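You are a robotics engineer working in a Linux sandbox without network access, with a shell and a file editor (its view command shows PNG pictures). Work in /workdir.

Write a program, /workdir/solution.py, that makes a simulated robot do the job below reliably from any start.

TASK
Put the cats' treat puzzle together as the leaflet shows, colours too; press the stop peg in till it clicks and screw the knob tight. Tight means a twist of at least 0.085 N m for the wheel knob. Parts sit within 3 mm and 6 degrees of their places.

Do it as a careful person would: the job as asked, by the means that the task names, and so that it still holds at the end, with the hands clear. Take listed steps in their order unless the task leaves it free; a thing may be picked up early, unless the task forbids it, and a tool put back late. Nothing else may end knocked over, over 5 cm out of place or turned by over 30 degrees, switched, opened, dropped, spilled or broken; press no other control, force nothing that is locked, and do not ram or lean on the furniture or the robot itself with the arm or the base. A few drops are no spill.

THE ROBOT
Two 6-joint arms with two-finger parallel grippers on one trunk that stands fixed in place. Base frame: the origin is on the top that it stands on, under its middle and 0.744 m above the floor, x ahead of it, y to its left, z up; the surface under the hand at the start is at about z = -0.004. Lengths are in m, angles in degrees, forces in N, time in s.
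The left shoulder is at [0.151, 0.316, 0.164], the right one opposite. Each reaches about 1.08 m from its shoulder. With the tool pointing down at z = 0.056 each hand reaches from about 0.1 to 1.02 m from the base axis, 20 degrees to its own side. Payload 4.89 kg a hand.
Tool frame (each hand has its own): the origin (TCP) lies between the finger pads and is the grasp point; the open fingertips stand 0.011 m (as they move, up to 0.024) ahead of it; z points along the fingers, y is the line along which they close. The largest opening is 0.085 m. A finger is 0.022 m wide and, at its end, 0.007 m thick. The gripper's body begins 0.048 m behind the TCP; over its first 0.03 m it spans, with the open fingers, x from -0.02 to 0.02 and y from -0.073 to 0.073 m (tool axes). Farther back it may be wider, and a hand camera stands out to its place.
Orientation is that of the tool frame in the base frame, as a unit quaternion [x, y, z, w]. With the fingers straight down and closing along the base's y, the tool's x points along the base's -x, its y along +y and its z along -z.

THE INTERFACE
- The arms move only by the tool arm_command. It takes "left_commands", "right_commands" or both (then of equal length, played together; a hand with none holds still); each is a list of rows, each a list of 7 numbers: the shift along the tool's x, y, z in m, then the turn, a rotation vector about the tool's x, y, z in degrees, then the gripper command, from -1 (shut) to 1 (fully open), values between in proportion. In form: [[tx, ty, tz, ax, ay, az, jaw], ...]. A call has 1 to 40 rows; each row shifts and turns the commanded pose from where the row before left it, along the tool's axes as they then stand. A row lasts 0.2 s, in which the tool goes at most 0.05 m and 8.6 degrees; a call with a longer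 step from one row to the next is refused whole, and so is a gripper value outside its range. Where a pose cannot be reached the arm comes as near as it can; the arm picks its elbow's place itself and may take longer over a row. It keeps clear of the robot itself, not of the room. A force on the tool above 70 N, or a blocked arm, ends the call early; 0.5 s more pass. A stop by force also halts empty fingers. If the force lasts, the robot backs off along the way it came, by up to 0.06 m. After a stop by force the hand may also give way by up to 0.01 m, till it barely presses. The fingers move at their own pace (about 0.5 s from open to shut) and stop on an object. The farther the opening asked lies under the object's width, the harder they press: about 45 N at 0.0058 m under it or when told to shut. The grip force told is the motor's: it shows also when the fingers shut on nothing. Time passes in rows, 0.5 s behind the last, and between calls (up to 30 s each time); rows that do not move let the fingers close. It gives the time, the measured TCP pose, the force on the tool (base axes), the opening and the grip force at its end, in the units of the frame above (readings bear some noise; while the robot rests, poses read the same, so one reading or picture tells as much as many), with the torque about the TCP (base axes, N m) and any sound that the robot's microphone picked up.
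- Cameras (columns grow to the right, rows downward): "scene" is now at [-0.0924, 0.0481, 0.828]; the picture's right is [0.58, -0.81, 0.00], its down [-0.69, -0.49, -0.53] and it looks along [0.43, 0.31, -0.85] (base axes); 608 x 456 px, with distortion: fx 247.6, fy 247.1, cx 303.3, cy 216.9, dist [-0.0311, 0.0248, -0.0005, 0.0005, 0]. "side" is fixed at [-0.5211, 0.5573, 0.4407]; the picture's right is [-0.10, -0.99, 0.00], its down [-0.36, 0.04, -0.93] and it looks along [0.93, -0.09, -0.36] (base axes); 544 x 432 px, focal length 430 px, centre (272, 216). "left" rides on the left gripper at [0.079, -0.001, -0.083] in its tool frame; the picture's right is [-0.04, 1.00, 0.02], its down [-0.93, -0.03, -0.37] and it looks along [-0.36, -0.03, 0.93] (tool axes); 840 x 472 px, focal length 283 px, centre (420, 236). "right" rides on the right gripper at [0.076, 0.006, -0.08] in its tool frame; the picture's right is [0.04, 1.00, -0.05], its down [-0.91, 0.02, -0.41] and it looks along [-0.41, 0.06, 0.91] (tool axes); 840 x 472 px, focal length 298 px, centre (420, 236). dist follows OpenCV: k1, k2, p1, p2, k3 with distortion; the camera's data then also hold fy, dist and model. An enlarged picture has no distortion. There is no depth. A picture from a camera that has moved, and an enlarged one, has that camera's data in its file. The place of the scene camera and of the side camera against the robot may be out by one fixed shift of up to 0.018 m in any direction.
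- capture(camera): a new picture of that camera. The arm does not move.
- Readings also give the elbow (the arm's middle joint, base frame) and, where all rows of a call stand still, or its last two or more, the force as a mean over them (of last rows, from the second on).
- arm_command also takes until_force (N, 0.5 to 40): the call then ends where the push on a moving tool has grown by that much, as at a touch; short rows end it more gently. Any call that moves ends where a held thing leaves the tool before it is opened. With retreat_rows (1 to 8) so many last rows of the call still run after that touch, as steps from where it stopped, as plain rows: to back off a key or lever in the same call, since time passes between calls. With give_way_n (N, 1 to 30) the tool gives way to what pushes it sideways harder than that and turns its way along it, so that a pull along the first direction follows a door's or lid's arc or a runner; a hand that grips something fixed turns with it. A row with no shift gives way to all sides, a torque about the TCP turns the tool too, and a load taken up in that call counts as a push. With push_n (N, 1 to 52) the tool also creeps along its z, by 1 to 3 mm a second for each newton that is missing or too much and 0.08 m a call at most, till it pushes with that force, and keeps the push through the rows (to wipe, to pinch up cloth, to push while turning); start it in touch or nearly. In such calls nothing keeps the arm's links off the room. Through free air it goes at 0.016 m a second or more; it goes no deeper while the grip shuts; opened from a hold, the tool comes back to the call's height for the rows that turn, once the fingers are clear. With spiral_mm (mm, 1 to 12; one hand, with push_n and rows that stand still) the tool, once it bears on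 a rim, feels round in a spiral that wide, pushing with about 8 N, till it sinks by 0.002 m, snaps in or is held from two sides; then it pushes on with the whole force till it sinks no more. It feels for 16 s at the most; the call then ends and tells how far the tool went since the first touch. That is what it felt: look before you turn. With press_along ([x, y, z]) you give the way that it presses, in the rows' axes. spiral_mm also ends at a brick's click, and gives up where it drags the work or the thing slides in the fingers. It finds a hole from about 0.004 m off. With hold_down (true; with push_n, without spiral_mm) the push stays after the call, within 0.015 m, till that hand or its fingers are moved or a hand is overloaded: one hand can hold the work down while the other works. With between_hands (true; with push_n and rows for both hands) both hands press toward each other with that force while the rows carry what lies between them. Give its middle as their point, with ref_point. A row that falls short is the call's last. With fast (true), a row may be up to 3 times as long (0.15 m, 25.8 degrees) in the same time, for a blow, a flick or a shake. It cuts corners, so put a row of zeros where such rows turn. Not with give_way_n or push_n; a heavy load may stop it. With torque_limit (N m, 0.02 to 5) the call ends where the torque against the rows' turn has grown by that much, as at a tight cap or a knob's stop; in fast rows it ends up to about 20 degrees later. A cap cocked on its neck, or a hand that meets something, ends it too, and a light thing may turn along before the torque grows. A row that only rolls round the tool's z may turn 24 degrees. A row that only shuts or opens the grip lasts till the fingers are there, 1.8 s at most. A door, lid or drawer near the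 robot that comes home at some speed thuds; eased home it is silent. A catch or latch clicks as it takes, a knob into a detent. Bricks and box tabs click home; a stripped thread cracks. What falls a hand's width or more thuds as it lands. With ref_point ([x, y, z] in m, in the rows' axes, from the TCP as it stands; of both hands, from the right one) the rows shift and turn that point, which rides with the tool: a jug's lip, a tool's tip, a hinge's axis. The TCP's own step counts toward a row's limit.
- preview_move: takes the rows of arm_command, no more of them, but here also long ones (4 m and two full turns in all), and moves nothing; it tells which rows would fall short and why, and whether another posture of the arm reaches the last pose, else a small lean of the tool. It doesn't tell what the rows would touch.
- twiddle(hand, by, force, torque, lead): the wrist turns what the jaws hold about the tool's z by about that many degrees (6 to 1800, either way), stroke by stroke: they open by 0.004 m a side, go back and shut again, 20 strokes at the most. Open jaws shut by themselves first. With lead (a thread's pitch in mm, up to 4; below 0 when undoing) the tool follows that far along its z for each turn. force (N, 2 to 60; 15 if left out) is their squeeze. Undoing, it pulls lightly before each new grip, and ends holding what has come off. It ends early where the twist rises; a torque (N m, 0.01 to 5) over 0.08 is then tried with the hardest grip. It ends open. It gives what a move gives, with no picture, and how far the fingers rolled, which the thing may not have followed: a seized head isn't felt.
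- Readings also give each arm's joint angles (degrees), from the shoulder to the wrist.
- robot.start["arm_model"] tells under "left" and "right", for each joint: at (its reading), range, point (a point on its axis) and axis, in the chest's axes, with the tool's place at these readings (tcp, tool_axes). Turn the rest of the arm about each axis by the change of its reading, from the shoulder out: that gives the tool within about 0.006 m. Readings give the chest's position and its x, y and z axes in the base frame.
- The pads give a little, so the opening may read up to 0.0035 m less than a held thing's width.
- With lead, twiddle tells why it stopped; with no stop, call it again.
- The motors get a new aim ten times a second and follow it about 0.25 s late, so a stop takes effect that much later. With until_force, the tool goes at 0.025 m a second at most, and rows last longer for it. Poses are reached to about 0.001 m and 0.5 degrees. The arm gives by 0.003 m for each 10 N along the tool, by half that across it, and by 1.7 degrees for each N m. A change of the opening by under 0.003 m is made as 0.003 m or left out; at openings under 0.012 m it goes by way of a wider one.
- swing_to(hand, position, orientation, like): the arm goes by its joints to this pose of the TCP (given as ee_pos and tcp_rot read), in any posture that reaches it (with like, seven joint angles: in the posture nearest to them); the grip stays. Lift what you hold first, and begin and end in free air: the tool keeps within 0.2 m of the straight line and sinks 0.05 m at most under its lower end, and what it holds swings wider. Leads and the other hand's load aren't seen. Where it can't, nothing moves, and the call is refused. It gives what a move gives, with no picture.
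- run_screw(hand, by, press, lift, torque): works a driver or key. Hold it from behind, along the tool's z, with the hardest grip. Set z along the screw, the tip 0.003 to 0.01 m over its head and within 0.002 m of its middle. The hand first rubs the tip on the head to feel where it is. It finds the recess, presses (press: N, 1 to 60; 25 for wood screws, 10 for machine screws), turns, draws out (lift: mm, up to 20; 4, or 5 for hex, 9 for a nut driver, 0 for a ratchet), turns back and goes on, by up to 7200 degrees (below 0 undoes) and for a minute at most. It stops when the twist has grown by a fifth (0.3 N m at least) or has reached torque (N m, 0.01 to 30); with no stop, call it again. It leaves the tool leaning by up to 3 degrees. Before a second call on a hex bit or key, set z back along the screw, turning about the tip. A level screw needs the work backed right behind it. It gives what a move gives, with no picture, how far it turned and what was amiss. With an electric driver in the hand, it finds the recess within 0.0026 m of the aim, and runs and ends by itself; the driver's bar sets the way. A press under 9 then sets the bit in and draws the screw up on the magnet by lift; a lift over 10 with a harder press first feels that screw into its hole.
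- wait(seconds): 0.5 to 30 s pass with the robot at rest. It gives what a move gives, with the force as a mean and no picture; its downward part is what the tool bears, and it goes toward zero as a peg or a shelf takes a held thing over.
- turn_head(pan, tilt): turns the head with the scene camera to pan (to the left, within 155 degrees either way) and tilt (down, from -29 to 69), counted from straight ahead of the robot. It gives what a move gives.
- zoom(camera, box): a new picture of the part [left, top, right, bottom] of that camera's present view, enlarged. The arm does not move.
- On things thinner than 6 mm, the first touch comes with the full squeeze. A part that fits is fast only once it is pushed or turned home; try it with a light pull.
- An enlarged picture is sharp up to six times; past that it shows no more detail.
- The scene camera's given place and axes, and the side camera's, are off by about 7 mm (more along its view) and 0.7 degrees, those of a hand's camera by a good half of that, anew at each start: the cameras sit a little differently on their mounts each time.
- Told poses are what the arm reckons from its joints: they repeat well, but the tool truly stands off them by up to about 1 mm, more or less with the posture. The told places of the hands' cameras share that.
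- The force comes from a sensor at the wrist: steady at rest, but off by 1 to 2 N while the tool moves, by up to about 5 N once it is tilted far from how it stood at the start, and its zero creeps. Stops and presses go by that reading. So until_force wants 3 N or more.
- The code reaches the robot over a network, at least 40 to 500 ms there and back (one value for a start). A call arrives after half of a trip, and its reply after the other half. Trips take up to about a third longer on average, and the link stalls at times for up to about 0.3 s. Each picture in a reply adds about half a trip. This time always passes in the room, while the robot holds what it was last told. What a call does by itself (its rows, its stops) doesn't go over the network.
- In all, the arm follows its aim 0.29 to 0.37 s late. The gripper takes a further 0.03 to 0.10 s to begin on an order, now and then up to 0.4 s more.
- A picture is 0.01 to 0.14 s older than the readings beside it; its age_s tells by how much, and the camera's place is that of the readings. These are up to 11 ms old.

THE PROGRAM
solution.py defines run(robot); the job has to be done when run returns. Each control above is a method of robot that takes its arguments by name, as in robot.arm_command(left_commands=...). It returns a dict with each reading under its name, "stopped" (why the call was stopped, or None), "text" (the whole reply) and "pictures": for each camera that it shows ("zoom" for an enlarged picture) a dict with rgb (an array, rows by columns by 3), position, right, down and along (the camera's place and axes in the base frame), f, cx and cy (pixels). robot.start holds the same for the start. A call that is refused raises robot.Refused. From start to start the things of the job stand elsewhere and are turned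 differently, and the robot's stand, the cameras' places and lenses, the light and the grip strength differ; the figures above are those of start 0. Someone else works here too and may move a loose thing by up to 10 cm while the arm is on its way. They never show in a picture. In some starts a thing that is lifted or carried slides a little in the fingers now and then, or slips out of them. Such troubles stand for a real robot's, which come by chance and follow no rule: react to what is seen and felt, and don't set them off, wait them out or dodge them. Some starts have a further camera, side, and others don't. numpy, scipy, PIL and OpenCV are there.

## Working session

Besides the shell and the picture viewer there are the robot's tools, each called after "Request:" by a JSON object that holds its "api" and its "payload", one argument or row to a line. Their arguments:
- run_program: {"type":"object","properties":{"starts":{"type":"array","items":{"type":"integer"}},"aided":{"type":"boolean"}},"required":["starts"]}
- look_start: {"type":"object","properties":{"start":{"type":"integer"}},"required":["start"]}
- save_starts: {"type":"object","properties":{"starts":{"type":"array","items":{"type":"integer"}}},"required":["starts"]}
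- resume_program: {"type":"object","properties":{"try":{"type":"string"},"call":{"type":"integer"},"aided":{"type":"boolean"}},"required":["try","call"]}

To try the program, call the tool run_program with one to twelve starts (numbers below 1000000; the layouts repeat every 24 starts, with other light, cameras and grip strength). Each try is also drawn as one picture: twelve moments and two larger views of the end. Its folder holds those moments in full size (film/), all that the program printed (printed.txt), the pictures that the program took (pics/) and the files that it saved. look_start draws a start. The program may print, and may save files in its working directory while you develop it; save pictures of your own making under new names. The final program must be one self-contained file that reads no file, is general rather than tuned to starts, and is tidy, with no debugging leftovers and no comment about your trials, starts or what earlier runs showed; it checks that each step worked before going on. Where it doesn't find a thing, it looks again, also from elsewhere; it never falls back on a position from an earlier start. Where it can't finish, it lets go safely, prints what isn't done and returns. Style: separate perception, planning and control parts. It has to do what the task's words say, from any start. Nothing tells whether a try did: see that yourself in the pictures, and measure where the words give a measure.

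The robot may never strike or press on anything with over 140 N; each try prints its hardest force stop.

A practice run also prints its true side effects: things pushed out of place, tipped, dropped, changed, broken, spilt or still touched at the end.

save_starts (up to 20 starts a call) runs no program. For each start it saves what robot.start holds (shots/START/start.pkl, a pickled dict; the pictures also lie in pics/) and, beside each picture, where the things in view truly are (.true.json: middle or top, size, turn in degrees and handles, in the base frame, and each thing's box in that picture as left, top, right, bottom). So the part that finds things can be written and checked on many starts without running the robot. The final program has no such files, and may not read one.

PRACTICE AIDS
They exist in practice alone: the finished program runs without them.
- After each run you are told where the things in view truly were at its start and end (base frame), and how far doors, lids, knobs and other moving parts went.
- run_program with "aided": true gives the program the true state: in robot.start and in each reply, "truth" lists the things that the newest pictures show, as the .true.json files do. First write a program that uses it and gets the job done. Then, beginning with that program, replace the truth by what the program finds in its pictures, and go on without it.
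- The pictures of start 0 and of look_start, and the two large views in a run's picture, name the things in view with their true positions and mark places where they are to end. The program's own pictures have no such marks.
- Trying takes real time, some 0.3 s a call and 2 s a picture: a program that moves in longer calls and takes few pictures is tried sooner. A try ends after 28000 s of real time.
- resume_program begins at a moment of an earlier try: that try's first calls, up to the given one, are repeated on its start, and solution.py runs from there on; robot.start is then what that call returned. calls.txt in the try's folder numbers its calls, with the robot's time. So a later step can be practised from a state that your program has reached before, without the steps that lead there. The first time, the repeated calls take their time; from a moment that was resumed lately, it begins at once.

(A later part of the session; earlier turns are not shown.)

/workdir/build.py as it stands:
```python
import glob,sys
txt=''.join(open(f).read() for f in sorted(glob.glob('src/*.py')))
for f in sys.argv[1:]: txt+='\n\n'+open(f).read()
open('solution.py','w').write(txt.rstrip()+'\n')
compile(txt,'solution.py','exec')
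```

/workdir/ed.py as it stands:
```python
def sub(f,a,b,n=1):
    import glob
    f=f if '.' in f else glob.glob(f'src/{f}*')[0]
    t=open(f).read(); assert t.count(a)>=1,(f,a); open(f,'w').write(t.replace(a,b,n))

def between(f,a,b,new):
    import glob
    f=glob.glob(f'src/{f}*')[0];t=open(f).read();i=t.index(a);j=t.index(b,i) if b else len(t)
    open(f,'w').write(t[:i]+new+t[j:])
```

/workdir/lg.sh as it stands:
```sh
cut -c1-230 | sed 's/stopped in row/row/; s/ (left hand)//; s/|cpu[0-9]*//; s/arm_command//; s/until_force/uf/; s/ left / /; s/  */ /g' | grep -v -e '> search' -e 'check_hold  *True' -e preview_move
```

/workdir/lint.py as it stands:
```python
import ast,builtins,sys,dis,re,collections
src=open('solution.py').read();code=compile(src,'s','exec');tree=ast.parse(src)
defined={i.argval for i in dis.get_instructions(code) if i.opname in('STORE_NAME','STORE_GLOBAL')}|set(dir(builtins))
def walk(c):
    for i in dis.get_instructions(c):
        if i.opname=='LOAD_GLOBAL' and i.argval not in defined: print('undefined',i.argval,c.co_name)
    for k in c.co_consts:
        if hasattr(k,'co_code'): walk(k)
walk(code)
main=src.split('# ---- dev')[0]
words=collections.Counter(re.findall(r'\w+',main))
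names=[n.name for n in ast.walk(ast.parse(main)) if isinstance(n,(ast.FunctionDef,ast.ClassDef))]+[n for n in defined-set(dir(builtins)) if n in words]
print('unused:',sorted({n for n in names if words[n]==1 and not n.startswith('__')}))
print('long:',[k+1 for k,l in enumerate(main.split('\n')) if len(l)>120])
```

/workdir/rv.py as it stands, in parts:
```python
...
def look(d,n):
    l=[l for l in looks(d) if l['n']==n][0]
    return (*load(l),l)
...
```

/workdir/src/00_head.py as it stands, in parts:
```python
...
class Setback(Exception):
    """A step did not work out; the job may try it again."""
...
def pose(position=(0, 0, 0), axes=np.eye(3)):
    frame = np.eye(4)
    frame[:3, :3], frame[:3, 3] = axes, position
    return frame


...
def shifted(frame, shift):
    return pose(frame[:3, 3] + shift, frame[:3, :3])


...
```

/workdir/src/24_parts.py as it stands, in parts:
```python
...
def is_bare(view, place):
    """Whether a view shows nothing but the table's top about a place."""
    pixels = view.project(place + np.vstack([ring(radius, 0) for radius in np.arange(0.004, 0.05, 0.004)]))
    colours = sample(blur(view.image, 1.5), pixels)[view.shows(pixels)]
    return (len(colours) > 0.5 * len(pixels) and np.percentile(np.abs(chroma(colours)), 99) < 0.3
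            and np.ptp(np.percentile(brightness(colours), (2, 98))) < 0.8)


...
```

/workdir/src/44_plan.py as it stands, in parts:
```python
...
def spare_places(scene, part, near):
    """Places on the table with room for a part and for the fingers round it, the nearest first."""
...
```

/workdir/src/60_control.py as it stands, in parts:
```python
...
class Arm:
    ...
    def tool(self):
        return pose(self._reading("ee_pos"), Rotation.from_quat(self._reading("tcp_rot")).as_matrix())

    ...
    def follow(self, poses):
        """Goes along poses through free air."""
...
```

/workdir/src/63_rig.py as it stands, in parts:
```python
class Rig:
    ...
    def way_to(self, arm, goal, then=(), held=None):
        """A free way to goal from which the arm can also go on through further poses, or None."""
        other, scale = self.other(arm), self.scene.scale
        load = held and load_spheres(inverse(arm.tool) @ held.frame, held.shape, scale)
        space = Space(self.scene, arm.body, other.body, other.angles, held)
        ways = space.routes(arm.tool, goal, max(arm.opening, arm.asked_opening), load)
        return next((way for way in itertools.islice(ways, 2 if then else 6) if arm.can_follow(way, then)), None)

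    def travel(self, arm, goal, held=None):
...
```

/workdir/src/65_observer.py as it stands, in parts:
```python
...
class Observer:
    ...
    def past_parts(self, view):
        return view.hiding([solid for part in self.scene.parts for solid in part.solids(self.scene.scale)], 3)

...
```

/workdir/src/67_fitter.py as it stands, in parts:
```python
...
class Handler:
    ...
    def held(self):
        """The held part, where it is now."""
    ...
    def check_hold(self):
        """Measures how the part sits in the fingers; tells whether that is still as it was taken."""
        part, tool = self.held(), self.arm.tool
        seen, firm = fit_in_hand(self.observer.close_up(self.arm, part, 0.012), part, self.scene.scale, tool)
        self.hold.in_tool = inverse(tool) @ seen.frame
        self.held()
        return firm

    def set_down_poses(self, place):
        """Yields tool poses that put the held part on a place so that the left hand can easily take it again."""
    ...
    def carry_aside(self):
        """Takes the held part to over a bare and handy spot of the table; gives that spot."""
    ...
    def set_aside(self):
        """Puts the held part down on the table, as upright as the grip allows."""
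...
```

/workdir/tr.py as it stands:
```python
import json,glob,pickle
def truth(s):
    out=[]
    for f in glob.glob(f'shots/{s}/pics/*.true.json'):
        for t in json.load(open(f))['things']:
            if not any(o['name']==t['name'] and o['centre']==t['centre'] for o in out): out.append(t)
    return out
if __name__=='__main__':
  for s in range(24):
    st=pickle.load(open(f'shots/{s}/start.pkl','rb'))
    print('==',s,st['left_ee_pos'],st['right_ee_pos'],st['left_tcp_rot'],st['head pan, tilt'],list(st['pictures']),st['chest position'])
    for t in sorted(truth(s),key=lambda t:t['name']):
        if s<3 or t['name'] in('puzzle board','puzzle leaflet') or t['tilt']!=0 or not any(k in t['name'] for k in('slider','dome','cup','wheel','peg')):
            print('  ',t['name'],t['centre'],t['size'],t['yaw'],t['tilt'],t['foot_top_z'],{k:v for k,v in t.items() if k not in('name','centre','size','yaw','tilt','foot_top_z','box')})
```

View /workdir/pics/m.png

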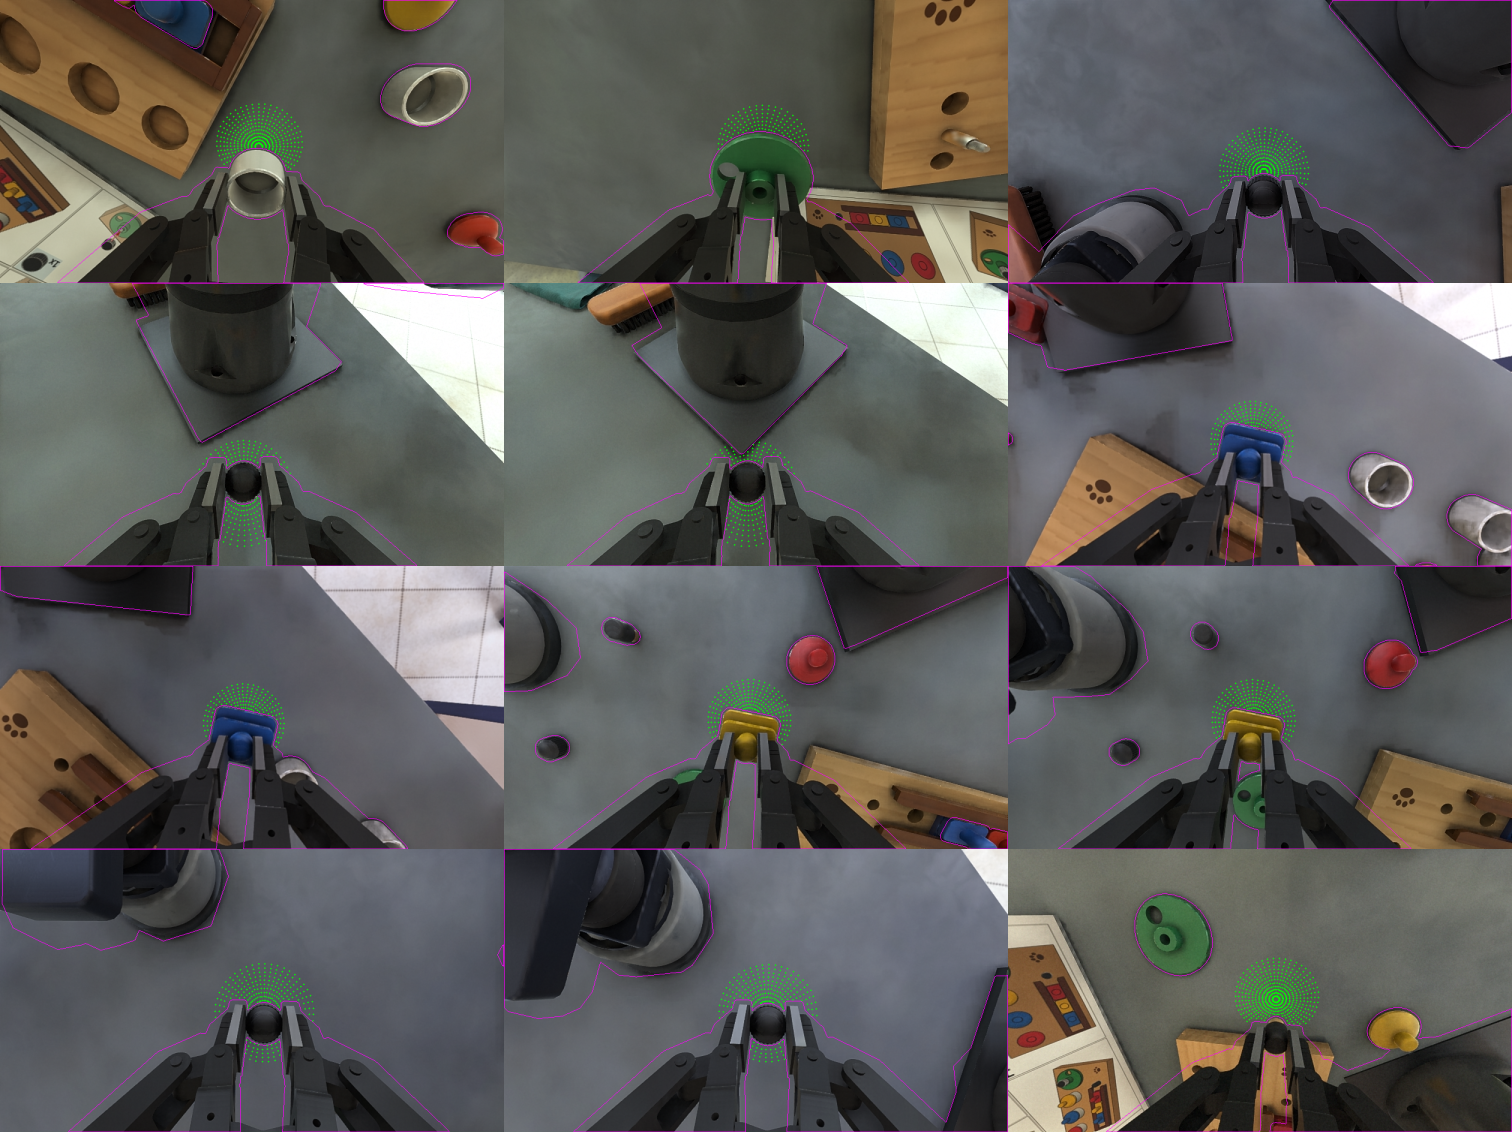

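```bash
cd /workdir && python3 - <<'E'
from ed import *
between('67','    def carry_aside(','    def set_aside(','''    def carry_aside(self):
        """Takes the held part to over a bare and handy spot of the table; gives that spot."""
        arm, rig, tries = self.arm, self.rig, 0
        for place in spare_places(self.scene, self.hold.part, arm.tool[:3, 3]):
            goal = next(self.set_down_poses(place), None)
            way = goal is not None and rig.way_to(arm, shifted(goal, Z * 0.1) @ pose(-0.05 * X), [goal], self.held())
            if way:
                arm.follow(way)
                self.check_hold()
                tries += 1
                if is_bare(self.observer.past_parts(rig.cameras[arm].look()), place) or tries > 5:
                    rig.travel(arm, shifted(goal, Z * 0.05), self.held())
                    return place
        raise Setback(f"there is no room to put the {self.hold.part.name} down")

''')
import tr,collections
N=collections.defaultdict(list)
for s in range(24):
    for t in tr.truth(s).values() if isinstance(tr.truth(s),dict) else tr.truth(s):
        N[t['name']].append((s,t))
for n,v in N.items(): print(n,len(v),{k:v[0][1][k] for k in v[0][1] if k in('size','foot_top_z')})
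E
python3 build.py x_log.py; python3 lint.py
```

```text
puzzle board 24 {'size': [0.314, 0.199, 0.056], 'foot_top_z': [-0.004, 0.052]}
blue slider 24 {'size': [0.052, 0.046, 0.036], 'foot_top_z': [-0.004, 0.031]}
treat cup 72 {'size': [0.048, 0.048, 0.031], 'foot_top_z': [-0.004, 0.027]}
blue dome 23 {'size': [0.052, 0.052, 0.037], 'foot_top_z': [-0.004, 0.032]}
yellow slider 24 {'size': [0.052, 0.046, 0.036], 'foot_top_z': [-0.004, 0.031]}
yellow dome 24 {'size': [0.052, 0.052, 0.037], 'foot_top_z': [-0.004, 0.032]}
red slider 24 {'size': [0.052, 0.046, 0.036], 'foot_top_z': [-0.004, 0.031]}
red dome 24 {'size': [0.052, 0.052, 0.037], 'foot_top_z': [-0.004, 0.032]}
treat wheel 24 {'size': [0.084, 0.082, 0.019], 'foot_top_z': [-0.004, 0.015]}
stop peg 23 {'size': [0.021, 0.021, 0.031], 'foot_top_z': [-0.004, 0.027]}
wheel knob 24 {'size': [0.028, 0.028, 0.018], 'foot_top_z': [-0.004, 0.014]}
puzzle leaflet 24 {'size': [0.402, 0.184, 0.254], 'foot_top_z': [-0.004, 0.25]}
unused: ['run']
long: []
```

Request:
{"api": "run_program", "payload": {
  "starts": [16,17,18,19,20,21,22,23,8,12,5,6],
  "aided": true
}}

```text
start 16: the program ran to its end; ended at 807 s after 505 calls; force stops 0; side effects: none; picture: runs/024_start16/film.png
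truly, at the start (base frame, m): puzzle board middle [0.312, 0.315, 0.025], turned -128.0 degrees; blue slider middle [0.136, -0.065, 0.015], turned 29.0 degrees; treat cup middle [0.29, 0.535, 0.013], turned -146.0 degrees; blue dome middle [0.45, 0.729, 0.016], turned -92.0 degrees; yellow slider middle [0.168, 0.147, 0.015], turned 64.0 degrees; treat cup middle [0.475, 0.42, 0.013], turned -163.0 degrees; yellow dome middle [0.082, 0.274, 0.016], turned -127.0 degrees; red slider middle [0.54, 0.546, 0.015], turned -113.0 degrees; treat cup middle [0.406, 0.627, 0.013], turned -119.0 degrees; red dome middle [0.545, 0.377, 0.016], turned -145.0 degrees; treat wheel middle [0.222, 0.056, 0.007], turned -93.0 degrees; stop peg middle [0.074, 0.121, 0.013], turned -135.0 degrees; wheel knob middle [0.001, 0.109, 0.007], turned -83.0 degrees; puzzle leaflet middle [0.497, 0.088, 0.126], turned -121.0 degrees
truly, at the end (base frame, m): puzzle board middle [0.31, 0.316, 0.025], turned -129.0 degrees; blue slider middle [0.331, 0.417, 0.04], turned 48.0 degrees; treat cup middle [0.371, 0.322, 0.027], turned 152.0 degrees; blue dome middle [0.371, 0.321, 0.051], turned -142.0 degrees; yellow slider middle [0.3, 0.38, 0.04], turned -132.0 degrees; treat cup middle [0.414, 0.374, 0.027], turned -149.0 degrees; yellow dome middle [0.328, 0.269, 0.051], turned -62.0 degrees; red slider middle [0.268, 0.342, 0.04], turned -129.0 degrees; treat cup middle [0.328, 0.269, 0.027], turned -177.0 degrees; red dome middle [0.414, 0.374, 0.051], turned -169.0 degrees; treat wheel middle [0.281, 0.212, 0.033], turned -130.0 degrees; stop peg middle [0.235, 0.3, 0.028], turned -168.0 degrees; wheel knob middle [0.281, 0.212, 0.05], turned 143.0 degrees; puzzle leaflet middle [0.497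, 0.088, 0.126], turned -121.0 degrees
yellow slider: the yellow slider is not where it was
black knob: the left arm stopped short: None
black knob: the left arm stopped short: None
The puzzle is together.

start 17: the program ran to its end; ended at 423 s after 244 calls; force stops 0; side effects: none; picture: runs/024_start17/film.png
truly, at the start (base frame, m): puzzle board middle [0.388, 0.351, 0.024], turned -126.0 degrees; blue slider middle [0.208, 0.212, 0.014], turned -131.0 degrees; treat cup middle [0.143, 0.15, 0.012], turned -111.0 degrees; blue dome middle [0.575, 0.489, 0.014], turned -144.0 degrees; yellow slider middle [0.329, 0.541, 0.014], turned -153.0 degrees; treat cup middle [0.405, 0.62, 0.012], turned -137.0 degrees; yellow dome middle [0.501, 0.577, 0.014], turned -144.0 degrees; red slider middle [0.147, 0.286, 0.014], turned -106.0 degrees; treat cup middle [0.415, 0.779, 0.012], turned -122.0 degrees; red dome middle [0.541, 0.698, 0.014], turned -141.0 degrees; treat wheel middle [0.277, 0.147, 0.005], turned -140.0 degrees; stop peg middle [0.19, 0.056, 0.012], turned -136.0 degrees; wheel knob middle [0.048, 0.164, 0.005], turned -148.0 degrees; puzzle leaflet middle [0.634, 0.229, 0.129], turned -117.0 degrees
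truly, at the end (base frame, m): puzzle board middle [0.388, 0.351, 0.024], turned -126.0 degrees; blue slider middle [0.404, 0.465, 0.041], turned -126.0 degrees; treat cup middle [0.143, 0.15, 0.012], turned -111.0 degrees; blue dome middle [0.575, 0.489, 0.014], turned -144.0 degrees; yellow slider middle [0.373, 0.421, 0.041], turned -125.0 degrees; treat cup middle [0.405, 0.62, 0.012], turned -137.0 degrees; yellow dome middle [0.501, 0.577, 0.014], turned -144.0 degrees; red slider middle [0.341, 0.378, 0.041], turned -127.0 degrees; treat cup middle [0.415, 0.779, 0.012], turned -122.0 degrees; red dome middle [0.541, 0.698, 0.014], turned -141.0 degrees; treat wheel middle [0.277, 0.147, 0.005], turned -140.0 degrees; stop peg middle [0.306, 0.329, 0.027], turned -57.0 degrees; wheel knob middle [0.048, 0.164, 0.005], turned -148.0 degrees; puzzle leaflet middle [0.634, 0.229, 0.129], turned -117.0 degrees
black stop peg: the black stop peg is not at its place
black stop peg: the black stop peg cannot be taken
black stop peg: the black stop peg cannot be taken
black stop peg: the black stop peg cannot be taken
black stop peg: the black stop peg cannot be taken
black stop peg: the black stop peg cannot be taken
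black stop peg: the black stop peg cannot be taken
black stop peg: the black stop peg cannot be taken
Stopped: the black stop peg could not be fitted.
Not done: black stop peg, steel cup, steel cup, steel cup, red dome, blue dome, yellow dome, green wheel, black knob.

start 18: the program ran to its end; ended at 845 s after 582 calls; force stops 0; side effects: none; picture: runs/024_start18/film.png
truly, at the start (base frame, m): puzzle board middle [0.305, 0.397, 0.025], turned -119.0 degrees; red slider middle [0.029, 0.198, 0.015], turned -161.0 degrees; treat cup middle [0.392, 0.57, 0.013], turned -122.0 degrees; red dome middle [0.616, 0.467, 0.015], turned -160.0 degrees; yellow slider middle [0.096, 0.164, 0.015], turned -146.0 degrees; treat cup middle [0.495, 0.563, 0.013], turned -109.0 degrees; yellow dome middle [0.655, 0.671, 0.015], turned -164.0 degrees; blue slider middle [0.431, 0.705, 0.015], turned 94.0 degrees; treat cup middle [0.099, 0.264, 0.013], turned -163.0 degrees; blue dome middle [0.656, 0.533, 0.015], turned -125.0 degrees; treat wheel middle [0.196, 0.155, 0.006], turned -122.0 degrees; stop peg middle [0.194, 0.047, 0.013], turned -163.0 degrees; wheel knob middle [0.055, -0.063, 0.006], turned -169.0 degrees; puzzle leaflet middle [0.516, 0.194, 0.14], turned -130.0 degrees
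truly, at the end (base frame, m): puzzle board middle [0.303, 0.398, 0.025], turned -121.0 degrees; red slider middle [0.308, 0.508, 0.041], turned -121.0 degrees; treat cup middle [0.403, 0.475, 0.027], turned -139.0 degrees; red dome middle [0.367, 0.414, 0.053], turned -176.0 degrees; yellow slider middle [0.282, 0.463, 0.041], turned -122.0 degrees; treat cup middle [0.366, 0.414, 0.027], turned -107.0 degrees; yellow dome middle [0.33, 0.352, 0.053], turned -179.0 degrees; blue slider middle [0.256, 0.418, 0.041], turned 58.0 degrees; treat cup middle [0.33, 0.353, 0.027], turned -88.0 degrees; blue dome middle [0.403, 0.475, 0.053], turned -125.0 degrees; treat wheel middle [0.29, 0.285, 0.033], turned -121.0 degrees; stop peg middle [0.228, 0.369, 0.028], turned 134.0 degrees; wheel knob middle [0.29, 0.285, 0.052], turned -146.0 degrees; puzzle leaflet middle [0.516, 0.194, 0.14], turned -130.0 degrees
yellow slider: the yellow slider is not where it was
black stop peg: the stop peg does not click home
green wheel: the green wheel has moved
black knob: the left arm stopped short: None
black knob: the left arm stopped short: None
The puzzle is together.

start 19: the program ran to its end; ended at 375 s after 267 calls; force stops 0; side effects: none; picture: runs/024_start19/film.png
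truly, at the start (base frame, m): puzzle board middle [0.299, 0.201, 0.021], turned -97.0 degrees; blue slider middle [0.271, 0.593, 0.012], turned 39.0 degrees; treat cup middle [0.331, 0.415, 0.01], turned -131.0 degrees; blue dome middle [0.474, 0.464, 0.012], turned -99.0 degrees; yellow slider middle [0.194, 0.506, 0.012], turned -6.0 degrees; treat cup middle [0.218, -0.117, 0.01], turned -100.0 degrees; yellow dome middle [0.282, 0.499, 0.012], turned -55.0 degrees; red slider middle [0.171, -0.035, 0.012], turned -96.0 degrees; treat cup middle [0.257, -0.049, 0.01], turned -99.0 degrees; red dome middle [0.339, 0.683, 0.012], turned -90.0 degrees; treat wheel middle [0.34, -0.062, 0.004], turned -54.0 degrees; stop peg middle [0.311, -0.183, 0.01], turned -149.0 degrees; wheel knob middle [0.112, -0.099, 0.004], turned -117.0 degrees; puzzle leaflet middle [0.606, 0.083, 0.128], turned -88.0 degrees
truly, at the end (base frame, m): puzzle board middle [0.299, 0.201, 0.021], turned -97.0 degrees; blue slider middle [0.263, 0.296, 0.036], turned -95.0 degrees; treat cup middle [0.331, 0.415, 0.01], turned -131.0 degrees; blue dome middle [0.474, 0.464, 0.012], turned -99.0 degrees; yellow slider middle [0.257, 0.248, 0.036], turned -95.0 degrees; treat cup middle [0.218, -0.117, 0.01], turned -100.0 degrees; yellow dome middle [0.282, 0.499, 0.012], turned -55.0 degrees; red slider middle [0.251, 0.201, 0.036], turned 85.0 degrees; treat cup middle [0.257, -0.049, 0.01], turned -99.0 degrees; red dome middle [0.339, 0.683, 0.012], turned -90.0 degrees; treat wheel middle [0.34, -0.062, 0.004], turned -54.0 degrees; stop peg middle [0.245, 0.149, 0.023], turned 166.0 degrees; wheel knob middle [0.112, -0.099, 0.004], turned -117.0 degrees
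blue slider: the blue slider is not where it was
black stop peg: the black stop peg is not at its place
black stop peg: the black stop peg cannot be taken
black stop peg: the black stop peg cannot be taken
black stop peg: the black stop peg cannot be taken
black stop peg: the black stop peg cannot be taken
black stop peg: the black stop peg cannot be taken
black stop peg: the black stop peg cannot be taken
black stop peg: the black stop peg cannot be taken
Stopped: the black stop peg could not be fitted.
Not done: black stop peg, steel cup, steel cup, steel cup, red dome, blue dome, yellow dome, green wheel, black knob.

start 20: the program ran to its end; ended at 749 s after 494 calls; force stops 0; side effects: none; picture: runs/024_start20/film.png
truly, at the start (base frame, m): puzzle board middle [0.27, 0.299, 0.017], turned -134.0 degrees; red slider middle [0.446, 0.422, 0.008], turned 136.0 degrees; treat cup middle [0.177, 0.093, 0.006], turned -81.0 degrees; red dome middle [0.421, 0.491, 0.008], turned -134.0 degrees; yellow slider middle [0.239, 0.578, 0.008], turned 108.0 degrees; treat cup middle [0.09, -0.025, 0.006], turned -134.0 degrees; yellow dome middle [0.041, 0.084, 0.008], turned -161.0 degrees; blue slider middle [0.522, 0.623, 0.008], turned 129.0 degrees; treat cup middle [0.35, 0.533, 0.006], turned -83.0 degrees; blue dome middle [0.392, 0.645, 0.008], turned -127.0 degrees; treat wheel middle [0.293, 0.028, 0.0], turned -124.0 degrees; stop peg middle [0.151, -0.071, 0.006], turned -152.0 degrees; wheel knob middle [0.088, -0.164, 0.0], turned -114.0 degrees; puzzle leaflet middle [0.606, 0.147, 0.135], turned -119.0 degrees
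truly, at the end (base frame, m): puzzle board middle [0.27, 0.299, 0.017], turned -134.0 degrees; red slider middle [0.297, 0.395, 0.032], turned 46.0 degrees; treat cup middle [0.374, 0.346, 0.019], turned -50.0 degrees; red dome middle [0.328, 0.3, 0.043], turned -165.0 degrees; yellow slider middle [0.265, 0.361, 0.032], turned 46.0 degrees; treat cup middle [0.282, 0.254, 0.019], turned -118.0 degrees; yellow dome middle [0.282, 0.254, 0.043], turned -100.0 degrees; blue slider middle [0.231, 0.327, 0.032], turned 45.0 degrees; treat cup middle [0.328, 0.3, 0.019], turned -127.0 degrees; blue dome middle [0.374, 0.346, 0.043], turned -171.0 degrees; treat wheel middle [0.233, 0.202, 0.024], turned -135.0 degrees; stop peg middle [0.196, 0.29, 0.02], turned -96.0 degrees; wheel knob middle [0.233, 0.202, 0.041], turned -85.0 degrees; puzzle leaflet middle [0.606, 0.147, 0.135], turned -119.0 degrees
green wheel: the green wheel is not where it was
black knob: the left arm stopped short: None
The puzzle is together.

start 21: the program ran to its end; ended at 865 s after 554 calls; force stops 0; side effects: none; picture: runs/024_start21/film.png
truly, at the start (base frame, m): puzzle board middle [0.293, 0.145, 0.017], turned -98.0 degrees; red slider middle [0.361, 0.491, 0.008], turned -85.0 degrees; treat cup middle [0.148, 0.188, 0.006], turned -109.0 degrees; red dome middle [0.114, -0.181, 0.009], turned -99.0 degrees; yellow slider middle [0.17, -0.226, 0.008], turned -97.0 degrees; treat cup middle [0.337, 0.324, 0.006], turned -111.0 degrees; yellow dome middle [0.412, 0.355, 0.009], turned -125.0 degrees; blue slider middle [0.183, -0.093, 0.008], turned -105.0 degrees; treat cup middle [0.181, 0.425, 0.006], turned -62.0 degrees; blue dome middle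 [0.385, 0.583, 0.009], turned -112.0 degrees; treat wheel middle [0.292, -0.136, 0.0], turned -106.0 degrees; stop peg middle [0.235, -0.259, 0.006], turned -124.0 degrees; wheel knob middle [0.255, -0.398, 0.0], turned -71.0 degrees; puzzle leaflet middle [0.576, 0.076, 0.116], turned -81.0 degrees
truly, at the end (base frame, m): puzzle board middle [0.292, 0.145, 0.017], turned -98.0 degrees; red slider middle [0.257, 0.241, 0.033], turned -96.0 degrees; treat cup middle [0.332, 0.114, 0.02], turned -87.0 degrees; red dome middle [0.341, 0.181, 0.044], turned -61.0 degrees; yellow slider middle [0.251, 0.193, 0.033], turned -96.0 degrees; treat cup middle [0.35, 0.248, 0.02], turned -164.0 degrees; yellow dome middle [0.331, 0.115, 0.044], turned -133.0 degrees; blue slider middle [0.244, 0.145, 0.033], turned -97.0 degrees; treat cup middle [0.34, 0.181, 0.02], turned 168.0 degrees; blue dome middle [0.35, 0.248, 0.044], turned -163.0 degrees; treat wheel middle [0.321, 0.042, 0.025], turned -98.0 degrees; stop peg middle [0.237, 0.093, 0.02], turned -155.0 degrees; wheel knob middle [0.321, 0.043, 0.043], turned -59.0 degrees
yellow slider: the yellow slider slid in the fingers
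steel cup: the steel cup is not where it was
black knob: the left arm stopped short: None
The puzzle is together.

start 22: the program ran to its end; ended at 679 s after 458 calls; force stops 0; side effects: none; picture: runs/024_start22/film.png
truly, at the start (base frame, m): puzzle board middle [0.384, 0.227, 0.025], turned -146.0 degrees; blue slider middle [0.156, 0.308, 0.015], turned -136.0 degrees; treat cup middle [0.377, 0.588, 0.014], turned -164.0 degrees; blue dome middle [0.494, 0.422, 0.016], turned -149.0 degrees; yellow slider middle [0.434, 0.481, 0.015], turned 174.0 degrees; treat cup middle [0.023, 0.176, 0.014], turned -150.0 degrees; yellow dome middle [0.489, 0.565, 0.016], turned -143.0 degrees; red slider middle [0.098, 0.268, 0.015], turned -86.0 degrees; treat cup middle [0.543, 0.493, 0.014], turned -156.0 degrees; red dome middle [0.613, 0.663, 0.016], turned -128.0 degrees; treat wheel middle [0.217, 0.045, 0.008], turned -174.0 degrees; stop peg middle [0.112, 0.021, 0.014], turned -116.0 degrees; wheel knob middle [0.082, 0.114, 0.008], turned -116.0 degrees; puzzle leaflet middle [0.622, 0.122, 0.136], turned -149.0 degrees
truly, at the end (base frame, m): puzzle board middle [0.384, 0.227, 0.025], turned -146.0 degrees; blue slider middle [0.433, 0.315, 0.04], turned -149.0 degrees; treat cup middle [0.496, 0.251, 0.027], turned 125.0 degrees; blue dome middle [0.494, 0.422, 0.016], turned -149.0 degrees; yellow slider middle [0.392, 0.289, 0.04], turned -146.0 degrees; treat cup middle [0.56, 0.332, 0.014], turned 60.0 degrees; yellow dome middle [0.489, 0.565, 0.016], turned -143.0 degrees; red slider middle [0.353, 0.262, 0.04], turned 33.0 degrees; treat cup middle [0.442, 0.216, 0.027], turned -155.0 degrees; red dome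 middle [0.613, 0.663, 0.016], turned -128.0 degrees; treat wheel middle [0.217, 0.045, 0.008], turned -174.0 degrees; stop peg middle [0.311, 0.234, 0.027], turned -79.0 degrees; wheel knob middle [0.082, 0.114, 0.008], turned -116.0 degrees
steel cup: the left arm stopped short: stopped in row 18 (left hand): the held thing left the tool; the commanded pose is now the measured one
steel cup: the steel cup slipped out of the fingers
steel cup: the left hand was stopped: stopped in row 3 (left hand): the force on the tool changed by as much as was asked; the commanded pose now lies on the row's line, as far along as the tool got
steel cup: the left hand was stopped: stopped in row 3 (left hand): the force on the tool changed by as much as was asked; the commanded pose now lies on the row's line, as far along as the tool got
steel cup: the left hand was stopped: stopped in row 3 (left hand): the force on the tool changed by as much as was asked; the commanded pose now lies on the row's line, as far along as the tool got
steel cup: the left hand was stopped: stopped in row 3 (left hand): the force on the tool changed by as much as was asked; the commanded pose now lies on the row's line, as far along as the tool got
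steel cup: the left hand was stopped: stopped in row 3 (left hand): the force on the tool changed by as much as was asked; the commanded pose now lies on the row's line, as far along as the tool got
steel cup: the left hand was stopped: stopped in row 3 (left hand): the force on the tool changed by as much as was asked; the commanded pose now lies on the row's line, as far along as the tool got
Stopped: the steel cup could not be fitted.
Not done: steel cup, steel cup, red dome, blue dome, yellow dome, green wheel, black knob.

start 23: the program ran to its end; ended at 970 s after 538 calls; force stops 0; side effects: none; picture: runs/024_start23/film.png
truly, at the start (base frame, m): puzzle board middle [0.38, 0.338, 0.024], turned -147.0 degrees; yellow slider middle [0.166, 0.215, 0.014], turned 52.0 degrees; treat cup middle [0.506, 0.49, 0.013], turned -133.0 degrees; yellow dome middle [0.562, 0.551, 0.015], turned -173.0 degrees; blue slider middle [0.045, 0.107, 0.014], turned 33.0 degrees; treat cup middle [0.437, 0.636, 0.013], turned -107.0 degrees; red slider middle [0.287, 0.544, 0.014], turned -26.0 degrees; treat cup middle [0.522, 0.702, 0.013], turned -136.0 degrees; red dome middle [0.165, 0.018, 0.015], turned -145.0 degrees; treat wheel middle [0.225, 0.074, 0.007], turned -116.0 degrees; stop peg middle [0.6, 0.751, 0.013], turned -130.0 degrees; wheel knob middle [0.078, -0.044, 0.007], turned -125.0 degrees; puzzle leaflet middle [0.578, 0.142, 0.125], turned -121.0 degrees
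truly, at the end (base frame, m): puzzle board middle [0.378, 0.338, 0.024], turned -148.0 degrees; yellow slider middle [0.428, 0.424, 0.039], turned 33.0 degrees; treat cup middle [0.381, 0.29, 0.026], turned -161.0 degrees; yellow dome middle [0.436, 0.325, 0.049], turned 161.0 degrees; blue slider middle [0.388, 0.399, 0.039], turned 31.0 degrees; treat cup middle [0.436, 0.325, 0.026], turned -151.0 degrees; blue dome middle [0.38, 0.29, 0.049], turned 168.0 degrees; red slider middle [0.347, 0.374, 0.039], turned -147.0 degrees; treat cup middle [0.49, 0.36, 0.026], turned -179.0 degrees; red dome middle [0.49, 0.36, 0.049], turned -5.0 degrees; treat wheel middle [0.32, 0.252, 0.031], turned -146.0 degrees; stop peg middle [0.304, 0.346, 0.026], turned -143.0 degrees; wheel knob middle [0.32, 0.252, 0.048], turned 118.0 degrees; puzzle leaflet middle [0.578, 0.142, 0.125], turned -121.0 degrees
yellow slider: the yellow slider is not where it was
red dome: the red dome slid in the fingers
black knob: the left arm stopped short: None
black knob: the left arm stopped short: None
The puzzle is together.

start 8: the program ran to its end; ended at 926 s after 511 calls; force stops 0; side effects: none; picture: runs/024_start8/film.png
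truly, at the start (base frame, m): puzzle board middle [0.405, 0.387, 0.02], turned -129.0 degrees; red slider middle [0.4, 0.681, 0.009], turned 19.0 degrees; treat cup middle [0.299, 0.571, 0.007], turned -143.0 degrees; red dome middle [0.576, 0.848, 0.01], turned -89.0 degrees; yellow slider middle [0.11, 0.304, 0.009], turned -158.0 degrees; treat cup middle [0.146, 0.203, 0.007], turned -79.0 degrees; yellow dome middle [0.592, 0.654, 0.01], turned -129.0 degrees; blue slider middle [0.254, 0.215, 0.009], turned -132.0 degrees; treat cup middle [0.518, 0.676, 0.007], turned -136.0 degrees; blue dome middle [0.543, 0.595, 0.01], turned -124.0 degrees; treat wheel middle [0.326, 0.161, 0.001], turned -135.0 degrees; stop peg middle [0.187, 0.161, 0.007], turned -119.0 degrees; wheel knob middle [0.088, 0.055, 0.0], turned -136.0 degrees; puzzle leaflet middle [0.579, 0.181, 0.127], turned -130.0 degrees
truly, at the end (base frame, m): puzzle board middle [0.403, 0.387, 0.02], turned -130.0 degrees; red slider middle [0.426, 0.5, 0.037], turned 49.0 degrees; treat cup middle [0.422, 0.336, 0.022], turned 161.0 degrees; red dome middle [0.472, 0.394, 0.049], turned -114.0 degrees; yellow slider middle [0.392, 0.458, 0.037], turned -130.0 degrees; treat cup middle [0.519, 0.45, 0.022], turned 5.0 degrees; yellow dome middle [0.422, 0.336, 0.049], turned -154.0 degrees; blue slider middle [0.357, 0.417, 0.037], turned -130.0 degrees; treat cup middle [0.471, 0.393, 0.022], turned -171.0 degrees; blue dome middle [0.519, 0.45, 0.049], turned -133.0 degrees; treat wheel middle [0.369, 0.273, 0.028], turned -130.0 degrees; stop peg middle [0.319, 0.371, 0.022], turned -35.0 degrees; wheel knob middle [0.369, 0.273, 0.048], turned 164.0 degrees; puzzle leaflet middle [0.579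, 0.181, 0.127], turned -130.0 degrees
blue dome: the blue dome slid in the fingers
black knob: the left arm stopped short: None
black knob: the left arm stopped short: None
The puzzle is together.

start 12: the program ran to its end; ended at 881 s after 490 calls; force stops 0; side effects: none; picture: runs/024_start12/film.png
truly, at the start (base frame, m): puzzle board middle [0.26, 0.346, 0.025], turned -116.0 degrees; blue slider middle [0.08, 0.04, 0.016], turned 147.0 degrees; treat cup middle [0.309, 0.528, 0.014], turned -121.0 degrees; blue dome middle [0.595, 0.671, 0.016], turned -129.0 degrees; yellow slider middle [0.382, 0.643, 0.016], turned -16.0 degrees; treat cup middle [0.193, 0.517, 0.014], turned -124.0 degrees; yellow dome middle [0.466, 0.626, 0.016], turned -90.0 degrees; red slider middle [0.114, -0.055, 0.016], turned 115.0 degrees; treat cup middle [0.213, 0.125, 0.014], turned -80.0 degrees; red dome middle [0.509, 0.458, 0.016], turned -171.0 degrees; treat wheel middle [0.261, 0.017, 0.008], turned -110.0 degrees; stop peg middle [0.109, 0.117, 0.014], turned -150.0 degrees; wheel knob middle [0.126, -0.109, 0.008], turned -106.0 degrees; puzzle leaflet middle [0.544, 0.11, 0.124], turned -118.0 degrees
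truly, at the end (base frame, m): puzzle board middle [0.257, 0.349, 0.025], turned -118.0 degrees; blue slider middle [0.256, 0.45, 0.04], turned 61.0 degrees; treat cup middle [0.345, 0.426, 0.027], turned -150.0 degrees; blue dome middle [0.314, 0.366, 0.051], turned -155.0 degrees; yellow slider middle [0.234, 0.407, 0.04], turned -120.0 degrees; treat cup middle [0.314, 0.366, 0.027], turned 178.0 degrees; yellow dome middle [0.283, 0.308, 0.051], turned -133.0 degrees; red slider middle [0.212, 0.364, 0.04], turned 64.0 degrees; treat cup middle [0.283, 0.307, 0.027], turned 27.0 degrees; red dome middle [0.345, 0.426, 0.051], turned -156.0 degrees; treat wheel middle [0.25, 0.244, 0.033], turned -118.0 degrees; stop peg middle [0.188, 0.318, 0.028], turned 115.0 degrees; wheel knob middle [0.249, 0.243, 0.05], turned -49.0 degrees; puzzle leaflet middle [0.544, 0.11, 0.124], turned -118.0 degrees
steel cup: the steel cup is not where it was
black knob: the left arm stopped short: None
black knob: the left arm stopped short: None
The puzzle is together.

start 5: the program ran to its end; ended at 945 s after 515 calls; force stops 0; side effects: none; picture: runs/024_start5/film.png
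truly, at the start (base frame, m): puzzle board middle [0.298, 0.266, 0.02], turned -133.0 degrees; red slider middle [0.416, 0.44, 0.011], turned 172.0 degrees; treat cup middle [0.229, 0.38, 0.009], turned -93.0 degrees; red dome middle [0.614, 0.485, 0.011], turned -141.0 degrees; yellow slider middle [-0.097, 0.132, 0.011], turned 177.0 degrees; treat cup middle [0.375, 0.525, 0.009], turned -129.0 degrees; yellow dome middle [0.464, 0.55, 0.011], turned -86.0 degrees; blue slider middle [0.136, 0.008, 0.011], turned 88.0 degrees; treat cup middle [0.107, 0.268, 0.009], turned -151.0 degrees; blue dome middle [0.538, 0.383, 0.011], turned -95.0 degrees; treat wheel middle [0.228, -0.031, 0.003], turned -133.0 degrees; stop peg middle [0.031, 0.081, 0.009], turned -150.0 degrees; wheel knob middle [0.009, -0.103, 0.003], turned -134.0 degrees; puzzle leaflet middle [0.538, 0.136, 0.121], turned -138.0 degrees
truly, at the end (base frame, m): puzzle board middle [0.296, 0.267, 0.02], turned -133.0 degrees; red slider middle [0.324, 0.364, 0.035], turned 46.0 degrees; treat cup middle [0.401, 0.316, 0.022], turned -152.0 degrees; red dome middle [0.356, 0.269, 0.046], turned -154.0 degrees; yellow slider middle [0.292, 0.329, 0.035], turned -135.0 degrees; treat cup middle [0.311, 0.22, 0.022], turned 172.0 degrees; yellow dome middle [0.311, 0.221, 0.046], turned -129.0 degrees; blue slider middle [0.259, 0.295, 0.035], turned -135.0 degrees; treat cup middle [0.356, 0.268, 0.022], turned -91.0 degrees; blue dome middle [0.401, 0.316, 0.046], turned -109.0 degrees; treat wheel middle [0.261, 0.168, 0.028], turned -133.0 degrees; stop peg middle [0.223, 0.257, 0.023], turned 39.0 degrees; wheel knob middle [0.261, 0.168, 0.045], turned -92.0 degrees; puzzle leaflet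 middle [0.538, 0.136, 0.121], turned -138.0 degrees
black knob: the left arm stopped short: None
black knob: the left arm stopped short: None
The puzzle is together.

start 6: the program ran to its end; ended at 780 s after 474 calls; force stops 0; side effects: none; picture: runs/024_start6/film.png
truly, at the start (base frame, m): puzzle board middle [0.359, 0.313, 0.023], turned -122.0 degrees; blue slider middle [0.18, 0.18, 0.014], turned -119.0 degrees; treat cup middle [0.426, 0.616, 0.012], turned -170.0 degrees; blue dome middle [0.545, 0.488, 0.014], turned -138.0 degrees; yellow slider middle [0.07, 0.097, 0.014], turned -140.0 degrees; treat cup middle [0.572, 0.792, 0.012], turned -130.0 degrees; yellow dome middle [0.276, 0.58, 0.014], turned -154.0 degrees; red slider middle [0.054, 0.233, 0.014], turned -100.0 degrees; treat cup middle [0.525, 0.601, 0.012], turned -155.0 degrees; red dome middle [0.478, 0.55, 0.014], turned -114.0 degrees; treat wheel middle [0.254, 0.103, 0.006], turned -121.0 degrees; stop peg middle [0.091, 0.181, 0.012], turned -157.0 degrees; wheel knob middle [0.185, 0.064, 0.005], turned -105.0 degrees; puzzle leaflet middle [0.587, 0.154, 0.13], turned -128.0 degrees
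truly, at the end (base frame, m): puzzle board middle [0.357, 0.313, 0.023], turned -123.0 degrees; blue slider middle [0.367, 0.42, 0.04], turned -123.0 degrees; treat cup middle [0.419, 0.327, 0.026], turned 156.0 degrees; blue dome middle [0.418, 0.326, 0.051], turned -157.0 degrees; yellow slider middle [0.339, 0.377, 0.04], turned -126.0 degrees; treat cup middle [0.456, 0.385, 0.026], turned -163.0 degrees; yellow dome middle [0.38, 0.269, 0.051], turned 143.0 degrees; red slider middle [0.311, 0.335, 0.04], turned 57.0 degrees; treat cup middle [0.381, 0.268, 0.026], turned 171.0 degrees; red dome middle [0.456, 0.385, 0.051], turned -132.0 degrees; treat wheel middle [0.339, 0.205, 0.032], turned -123.0 degrees; stop peg middle [0.282, 0.289, 0.026], turned 178.0 degrees; wheel knob middle [0.339, 0.204, 0.05], turned -16.0 degrees; puzzle leaflet middle [0.587, 0.154, 0.13], turned -128.0 degrees
black knob: the left arm stopped short: None
black knob: the left arm stopped short: None
The puzzle is together.
```

```bash
cd /workdir && for s in 17 19; do echo == $s; awk '/complete black stop peg/{f=1} f' runs/024_start$s/log.txt | sh lg.sh | head -42; done
```

```text
== 17
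[187|322s] > complete black stop peg
[187|322s] > take black stop peg
[190|329s] approach black stop peg tilt 0
[191|329s] inspect black stop peg True err [-0.44 0.61 -0.57] yaw 0.0 tilt 0/0.0 sc 0.99
[196|336s] inspect black stop peg True err [ 0.01 0.48 -0.54] yaw 0.0 tilt 0/0.0 sc 1.00
[199|342s] > insert black stop peg
[202|347s] in hand: expected err [ 0.22 -0.23 -0.24] yaw 0.0 tilt 0/0.2 sc 1.00 | fit err [ 0.66 -0.39 0.19] yaw 0.0 tilt 0/0.2 sc 0.93 True
[203|347s] track_board black stop peg True err [0.04 0.41] 0.0 z -0.4
[206|351s] in hand: expected err [0.66 0.51 0.59] yaw 0.0 tilt 0/0.2 sc 1.00 | fit err [0.8 0.53 0.46] yaw 0.0 tilt 0/0.1 sc 0.98 True
[207|351s] track_board black stop peg True err [0.26 0.69] 0.0 z -0.4
[209|358s] {'uf': 4} [0.3064, 0.3296, 0.0637] F [-0.2, -0.3, -2.7] open 0.0205 ['row 11: FORCE']
[212|363s] lower short 0.6
[214|367s] > press_home black stop peg
[214|367s] > touch_top black stop peg
[216|370s] approach black stop peg tilt 0
[217|370s] track_board True err [-0.1 0.51] 0.1 z -0.4
[221|379s] {'uf': 3.0} [0.3064, 0.3292, 0.0709] F [-0.6, 1.4, -0.2] open 0.0 ['row 9: FORCE']
[222|382s] {'push_n': 20} [0.3067, 0.3292, 0.0662] F [-8.1, 0.8, 20.4] open 0.0 ['heard: snap']
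[225|387s] {'uf': 3.0} [0.3061, 0.3289, 0.0664] F [0.2, 1.4, -0.1] open 0.0 ['row 6: FORCE']
[227|390s] track_board True err [0.03 0.37] 0.0 z -0.4
[228|390s] inspect black stop peg False err [ 0.09 0.21 -0.57] yaw 0.0 tilt 0/0.0 sc 0.93
[228|390s] !! SETBACK the black stop peg is not at its place
[232|394s] identify True black stop peg [ 0.52 -0.28 0.01] err [ 220.1 -597.27 -20.76] yaw 0.0 tilt 0/91.2 sc 0.74
[232|394s] scan [0.28 0.29 0.28] missing ['black stop peg']
[236|401s] identify False black stop peg [0.55 0.68 0.03] err [240.62 351.78 -15.46] yaw 0.0 tilt 0/178.6 sc 0.48
[236|401s] scan [0.31 0.37 0.28] missing ['black stop peg']
[240|411s] identify False black stop peg [0.3 0.31 0.03] err [-2.14 -5.81 6.87] yaw 0.0 tilt 0/91.4 sc 0.70
[241|411s] identify True black stop peg [0.49 0.55 0.01] err [195.66 226.86 -20.79] yaw 0.0 tilt 0/90.5 sc 0.82
[242|411s] identify True black stop peg [-0.21 -0.02 0.01] err [-532.05 -353.93 -20.77] yaw 0.0 tilt 0/89.8 sc 0.66
[242|411s] scan [0.22 0.22 0.28] missing []
[242|411s] > take black stop peg
[242|411s] approach black stop peg None
[242|411s] !! SETBACK the black stop peg cannot be taken
[242|411s] > take black stop peg
[242|411s] approach black stop peg None
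[242|411s] !! SETBACK the black stop peg cannot be taken
[242|411s] > take black stop peg
[242|411s] approach black stop peg None
[242|411s] !! SETBACK the black stop peg cannot be taken
[242|411s] > take black stop peg
[242|411s] approach black stop peg None
[242|411s] !! SETBACK the black stop peg cannot be taken
== 19
[218|313s] > complete black stop peg
[218|313s] > take black stop peg
[221|318s] approach black stop peg tilt 0
[222|318s] inspect black stop peg True err [-0.28 -0.7 -0.73] yaw 0.0 tilt 0/0.0 sc 1.00
[225|322s] inspect black stop peg True err [-0.21 -0.97 -0.82] yaw 0.0 tilt 0/0.0 sc 1.00
[228|326s] > insert black stop peg
[231|330s] in hand: expected err [-0.47 -0.78 -0.62] yaw 0.0 tilt 0/0.2 sc 1.00 | fit err [-0.31 -0.99 -0.65] yaw 0.0 tilt 0/0.2 sc 1.00 True
[232|330s] track_board black stop peg True err [ 0.19 -0.26] -0.1 z -0.8
[235|332s] in hand: expected err [ 0.09 -0.8 -0.45] yaw 0.0 tilt 0/0.3 sc 1.00 | fit err [-0.15 -0.37 -0.65] yaw 0.0 tilt 0/0.3 sc 1.00 True
[236|332s] track_board black stop peg True err [-0.1 0.17] -0.0 z -0.8
[238|336s] {'uf': 4} [0.2454, 0.1482, 0.0602] F [0.0, 0.3, 0.1] open 0.018 ['row 8: FORCE']
[241|340s] lower short 0.7
[243|344s] > press_home black stop peg
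[243|344s] > touch_top black stop peg
[245|347s] approach black stop peg tilt 0
[246|347s] track_board True err [ 0.09 -0.16] -0.1 z -0.8
[250|354s] {'uf': 3.0} [0.2457, 0.1485, 0.0663] F [0.5, 0.1, 0.6] open 0.0 ['row 9: FORCE']
[251|356s] {'push_n': 20} [0.2464, 0.1482, 0.0649] F [-3.6, 3.4, 18.9] open 0.0 []
[252|358s] {'push_n': 35} [0.2463, 0.1482, 0.0605] F [-7.0, 3.4, 34.8] open 0.0 ['heard: snap']
[255|363s] {'uf': 3.0} [0.245, 0.148, 0.061] F [0.6, 0.5, 0.7] open 0.0 ['row 6: FORCE']
[257|364s] track_board True err [ 0.12 -0.09] -0.1 z -0.8
[258|364s] inspect black stop peg False err [-0.01 -0.22 -0.47] yaw 0.0 tilt 0/0.0 sc 0.98
[258|364s] !! SETBACK the black stop peg is not at its place
[262|367s] identify False steel cup [ 0.33 0.41 -0. ] err [ 0.98 -0.59 -0.38] yaw 0.0 tilt 0/0.0 sc 0.93
[263|367s] identify False steel cup [ 0.26 -0.05 -0. ] err [ 0.39 -1.39 -0.26] yaw 0.0 tilt 0/0.0 sc 0.91
[264|367s] identify False black stop peg [ 0.2 -0.1 0. ] err [ -29. -251.23 -18.35] yaw 0.0 tilt 0/86.8 sc 0.62
[265|367s] identify True black stop peg [0.13 0.33 0. ] err [-98.94 181.6 -18.34] yaw 0.0 tilt 0/89.4 sc 0.84
[265|367s] scan [0.22 0.22 0.28] missing ['steel cup']
[265|367s] > take black stop peg
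[265|367s] approach black stop peg None
[265|367s] !! SETBACK the black stop peg cannot be taken
[265|367s] > take black stop peg
[265|367s] approach black stop peg None
[265|367s] !! SETBACK the black stop peg cannot be taken
[265|367s] > take black stop peg
[265|367s] approach black stop peg None
[265|367s] !! SETBACK the black stop peg cannot be taken
[265|367s] > take black stop peg
[265|367s] approach black stop peg None
[265|367s] !! SETBACK the black stop peg cannot be taken
[265|367s] > take black stop peg
[265|367s] approach black stop peg None
```

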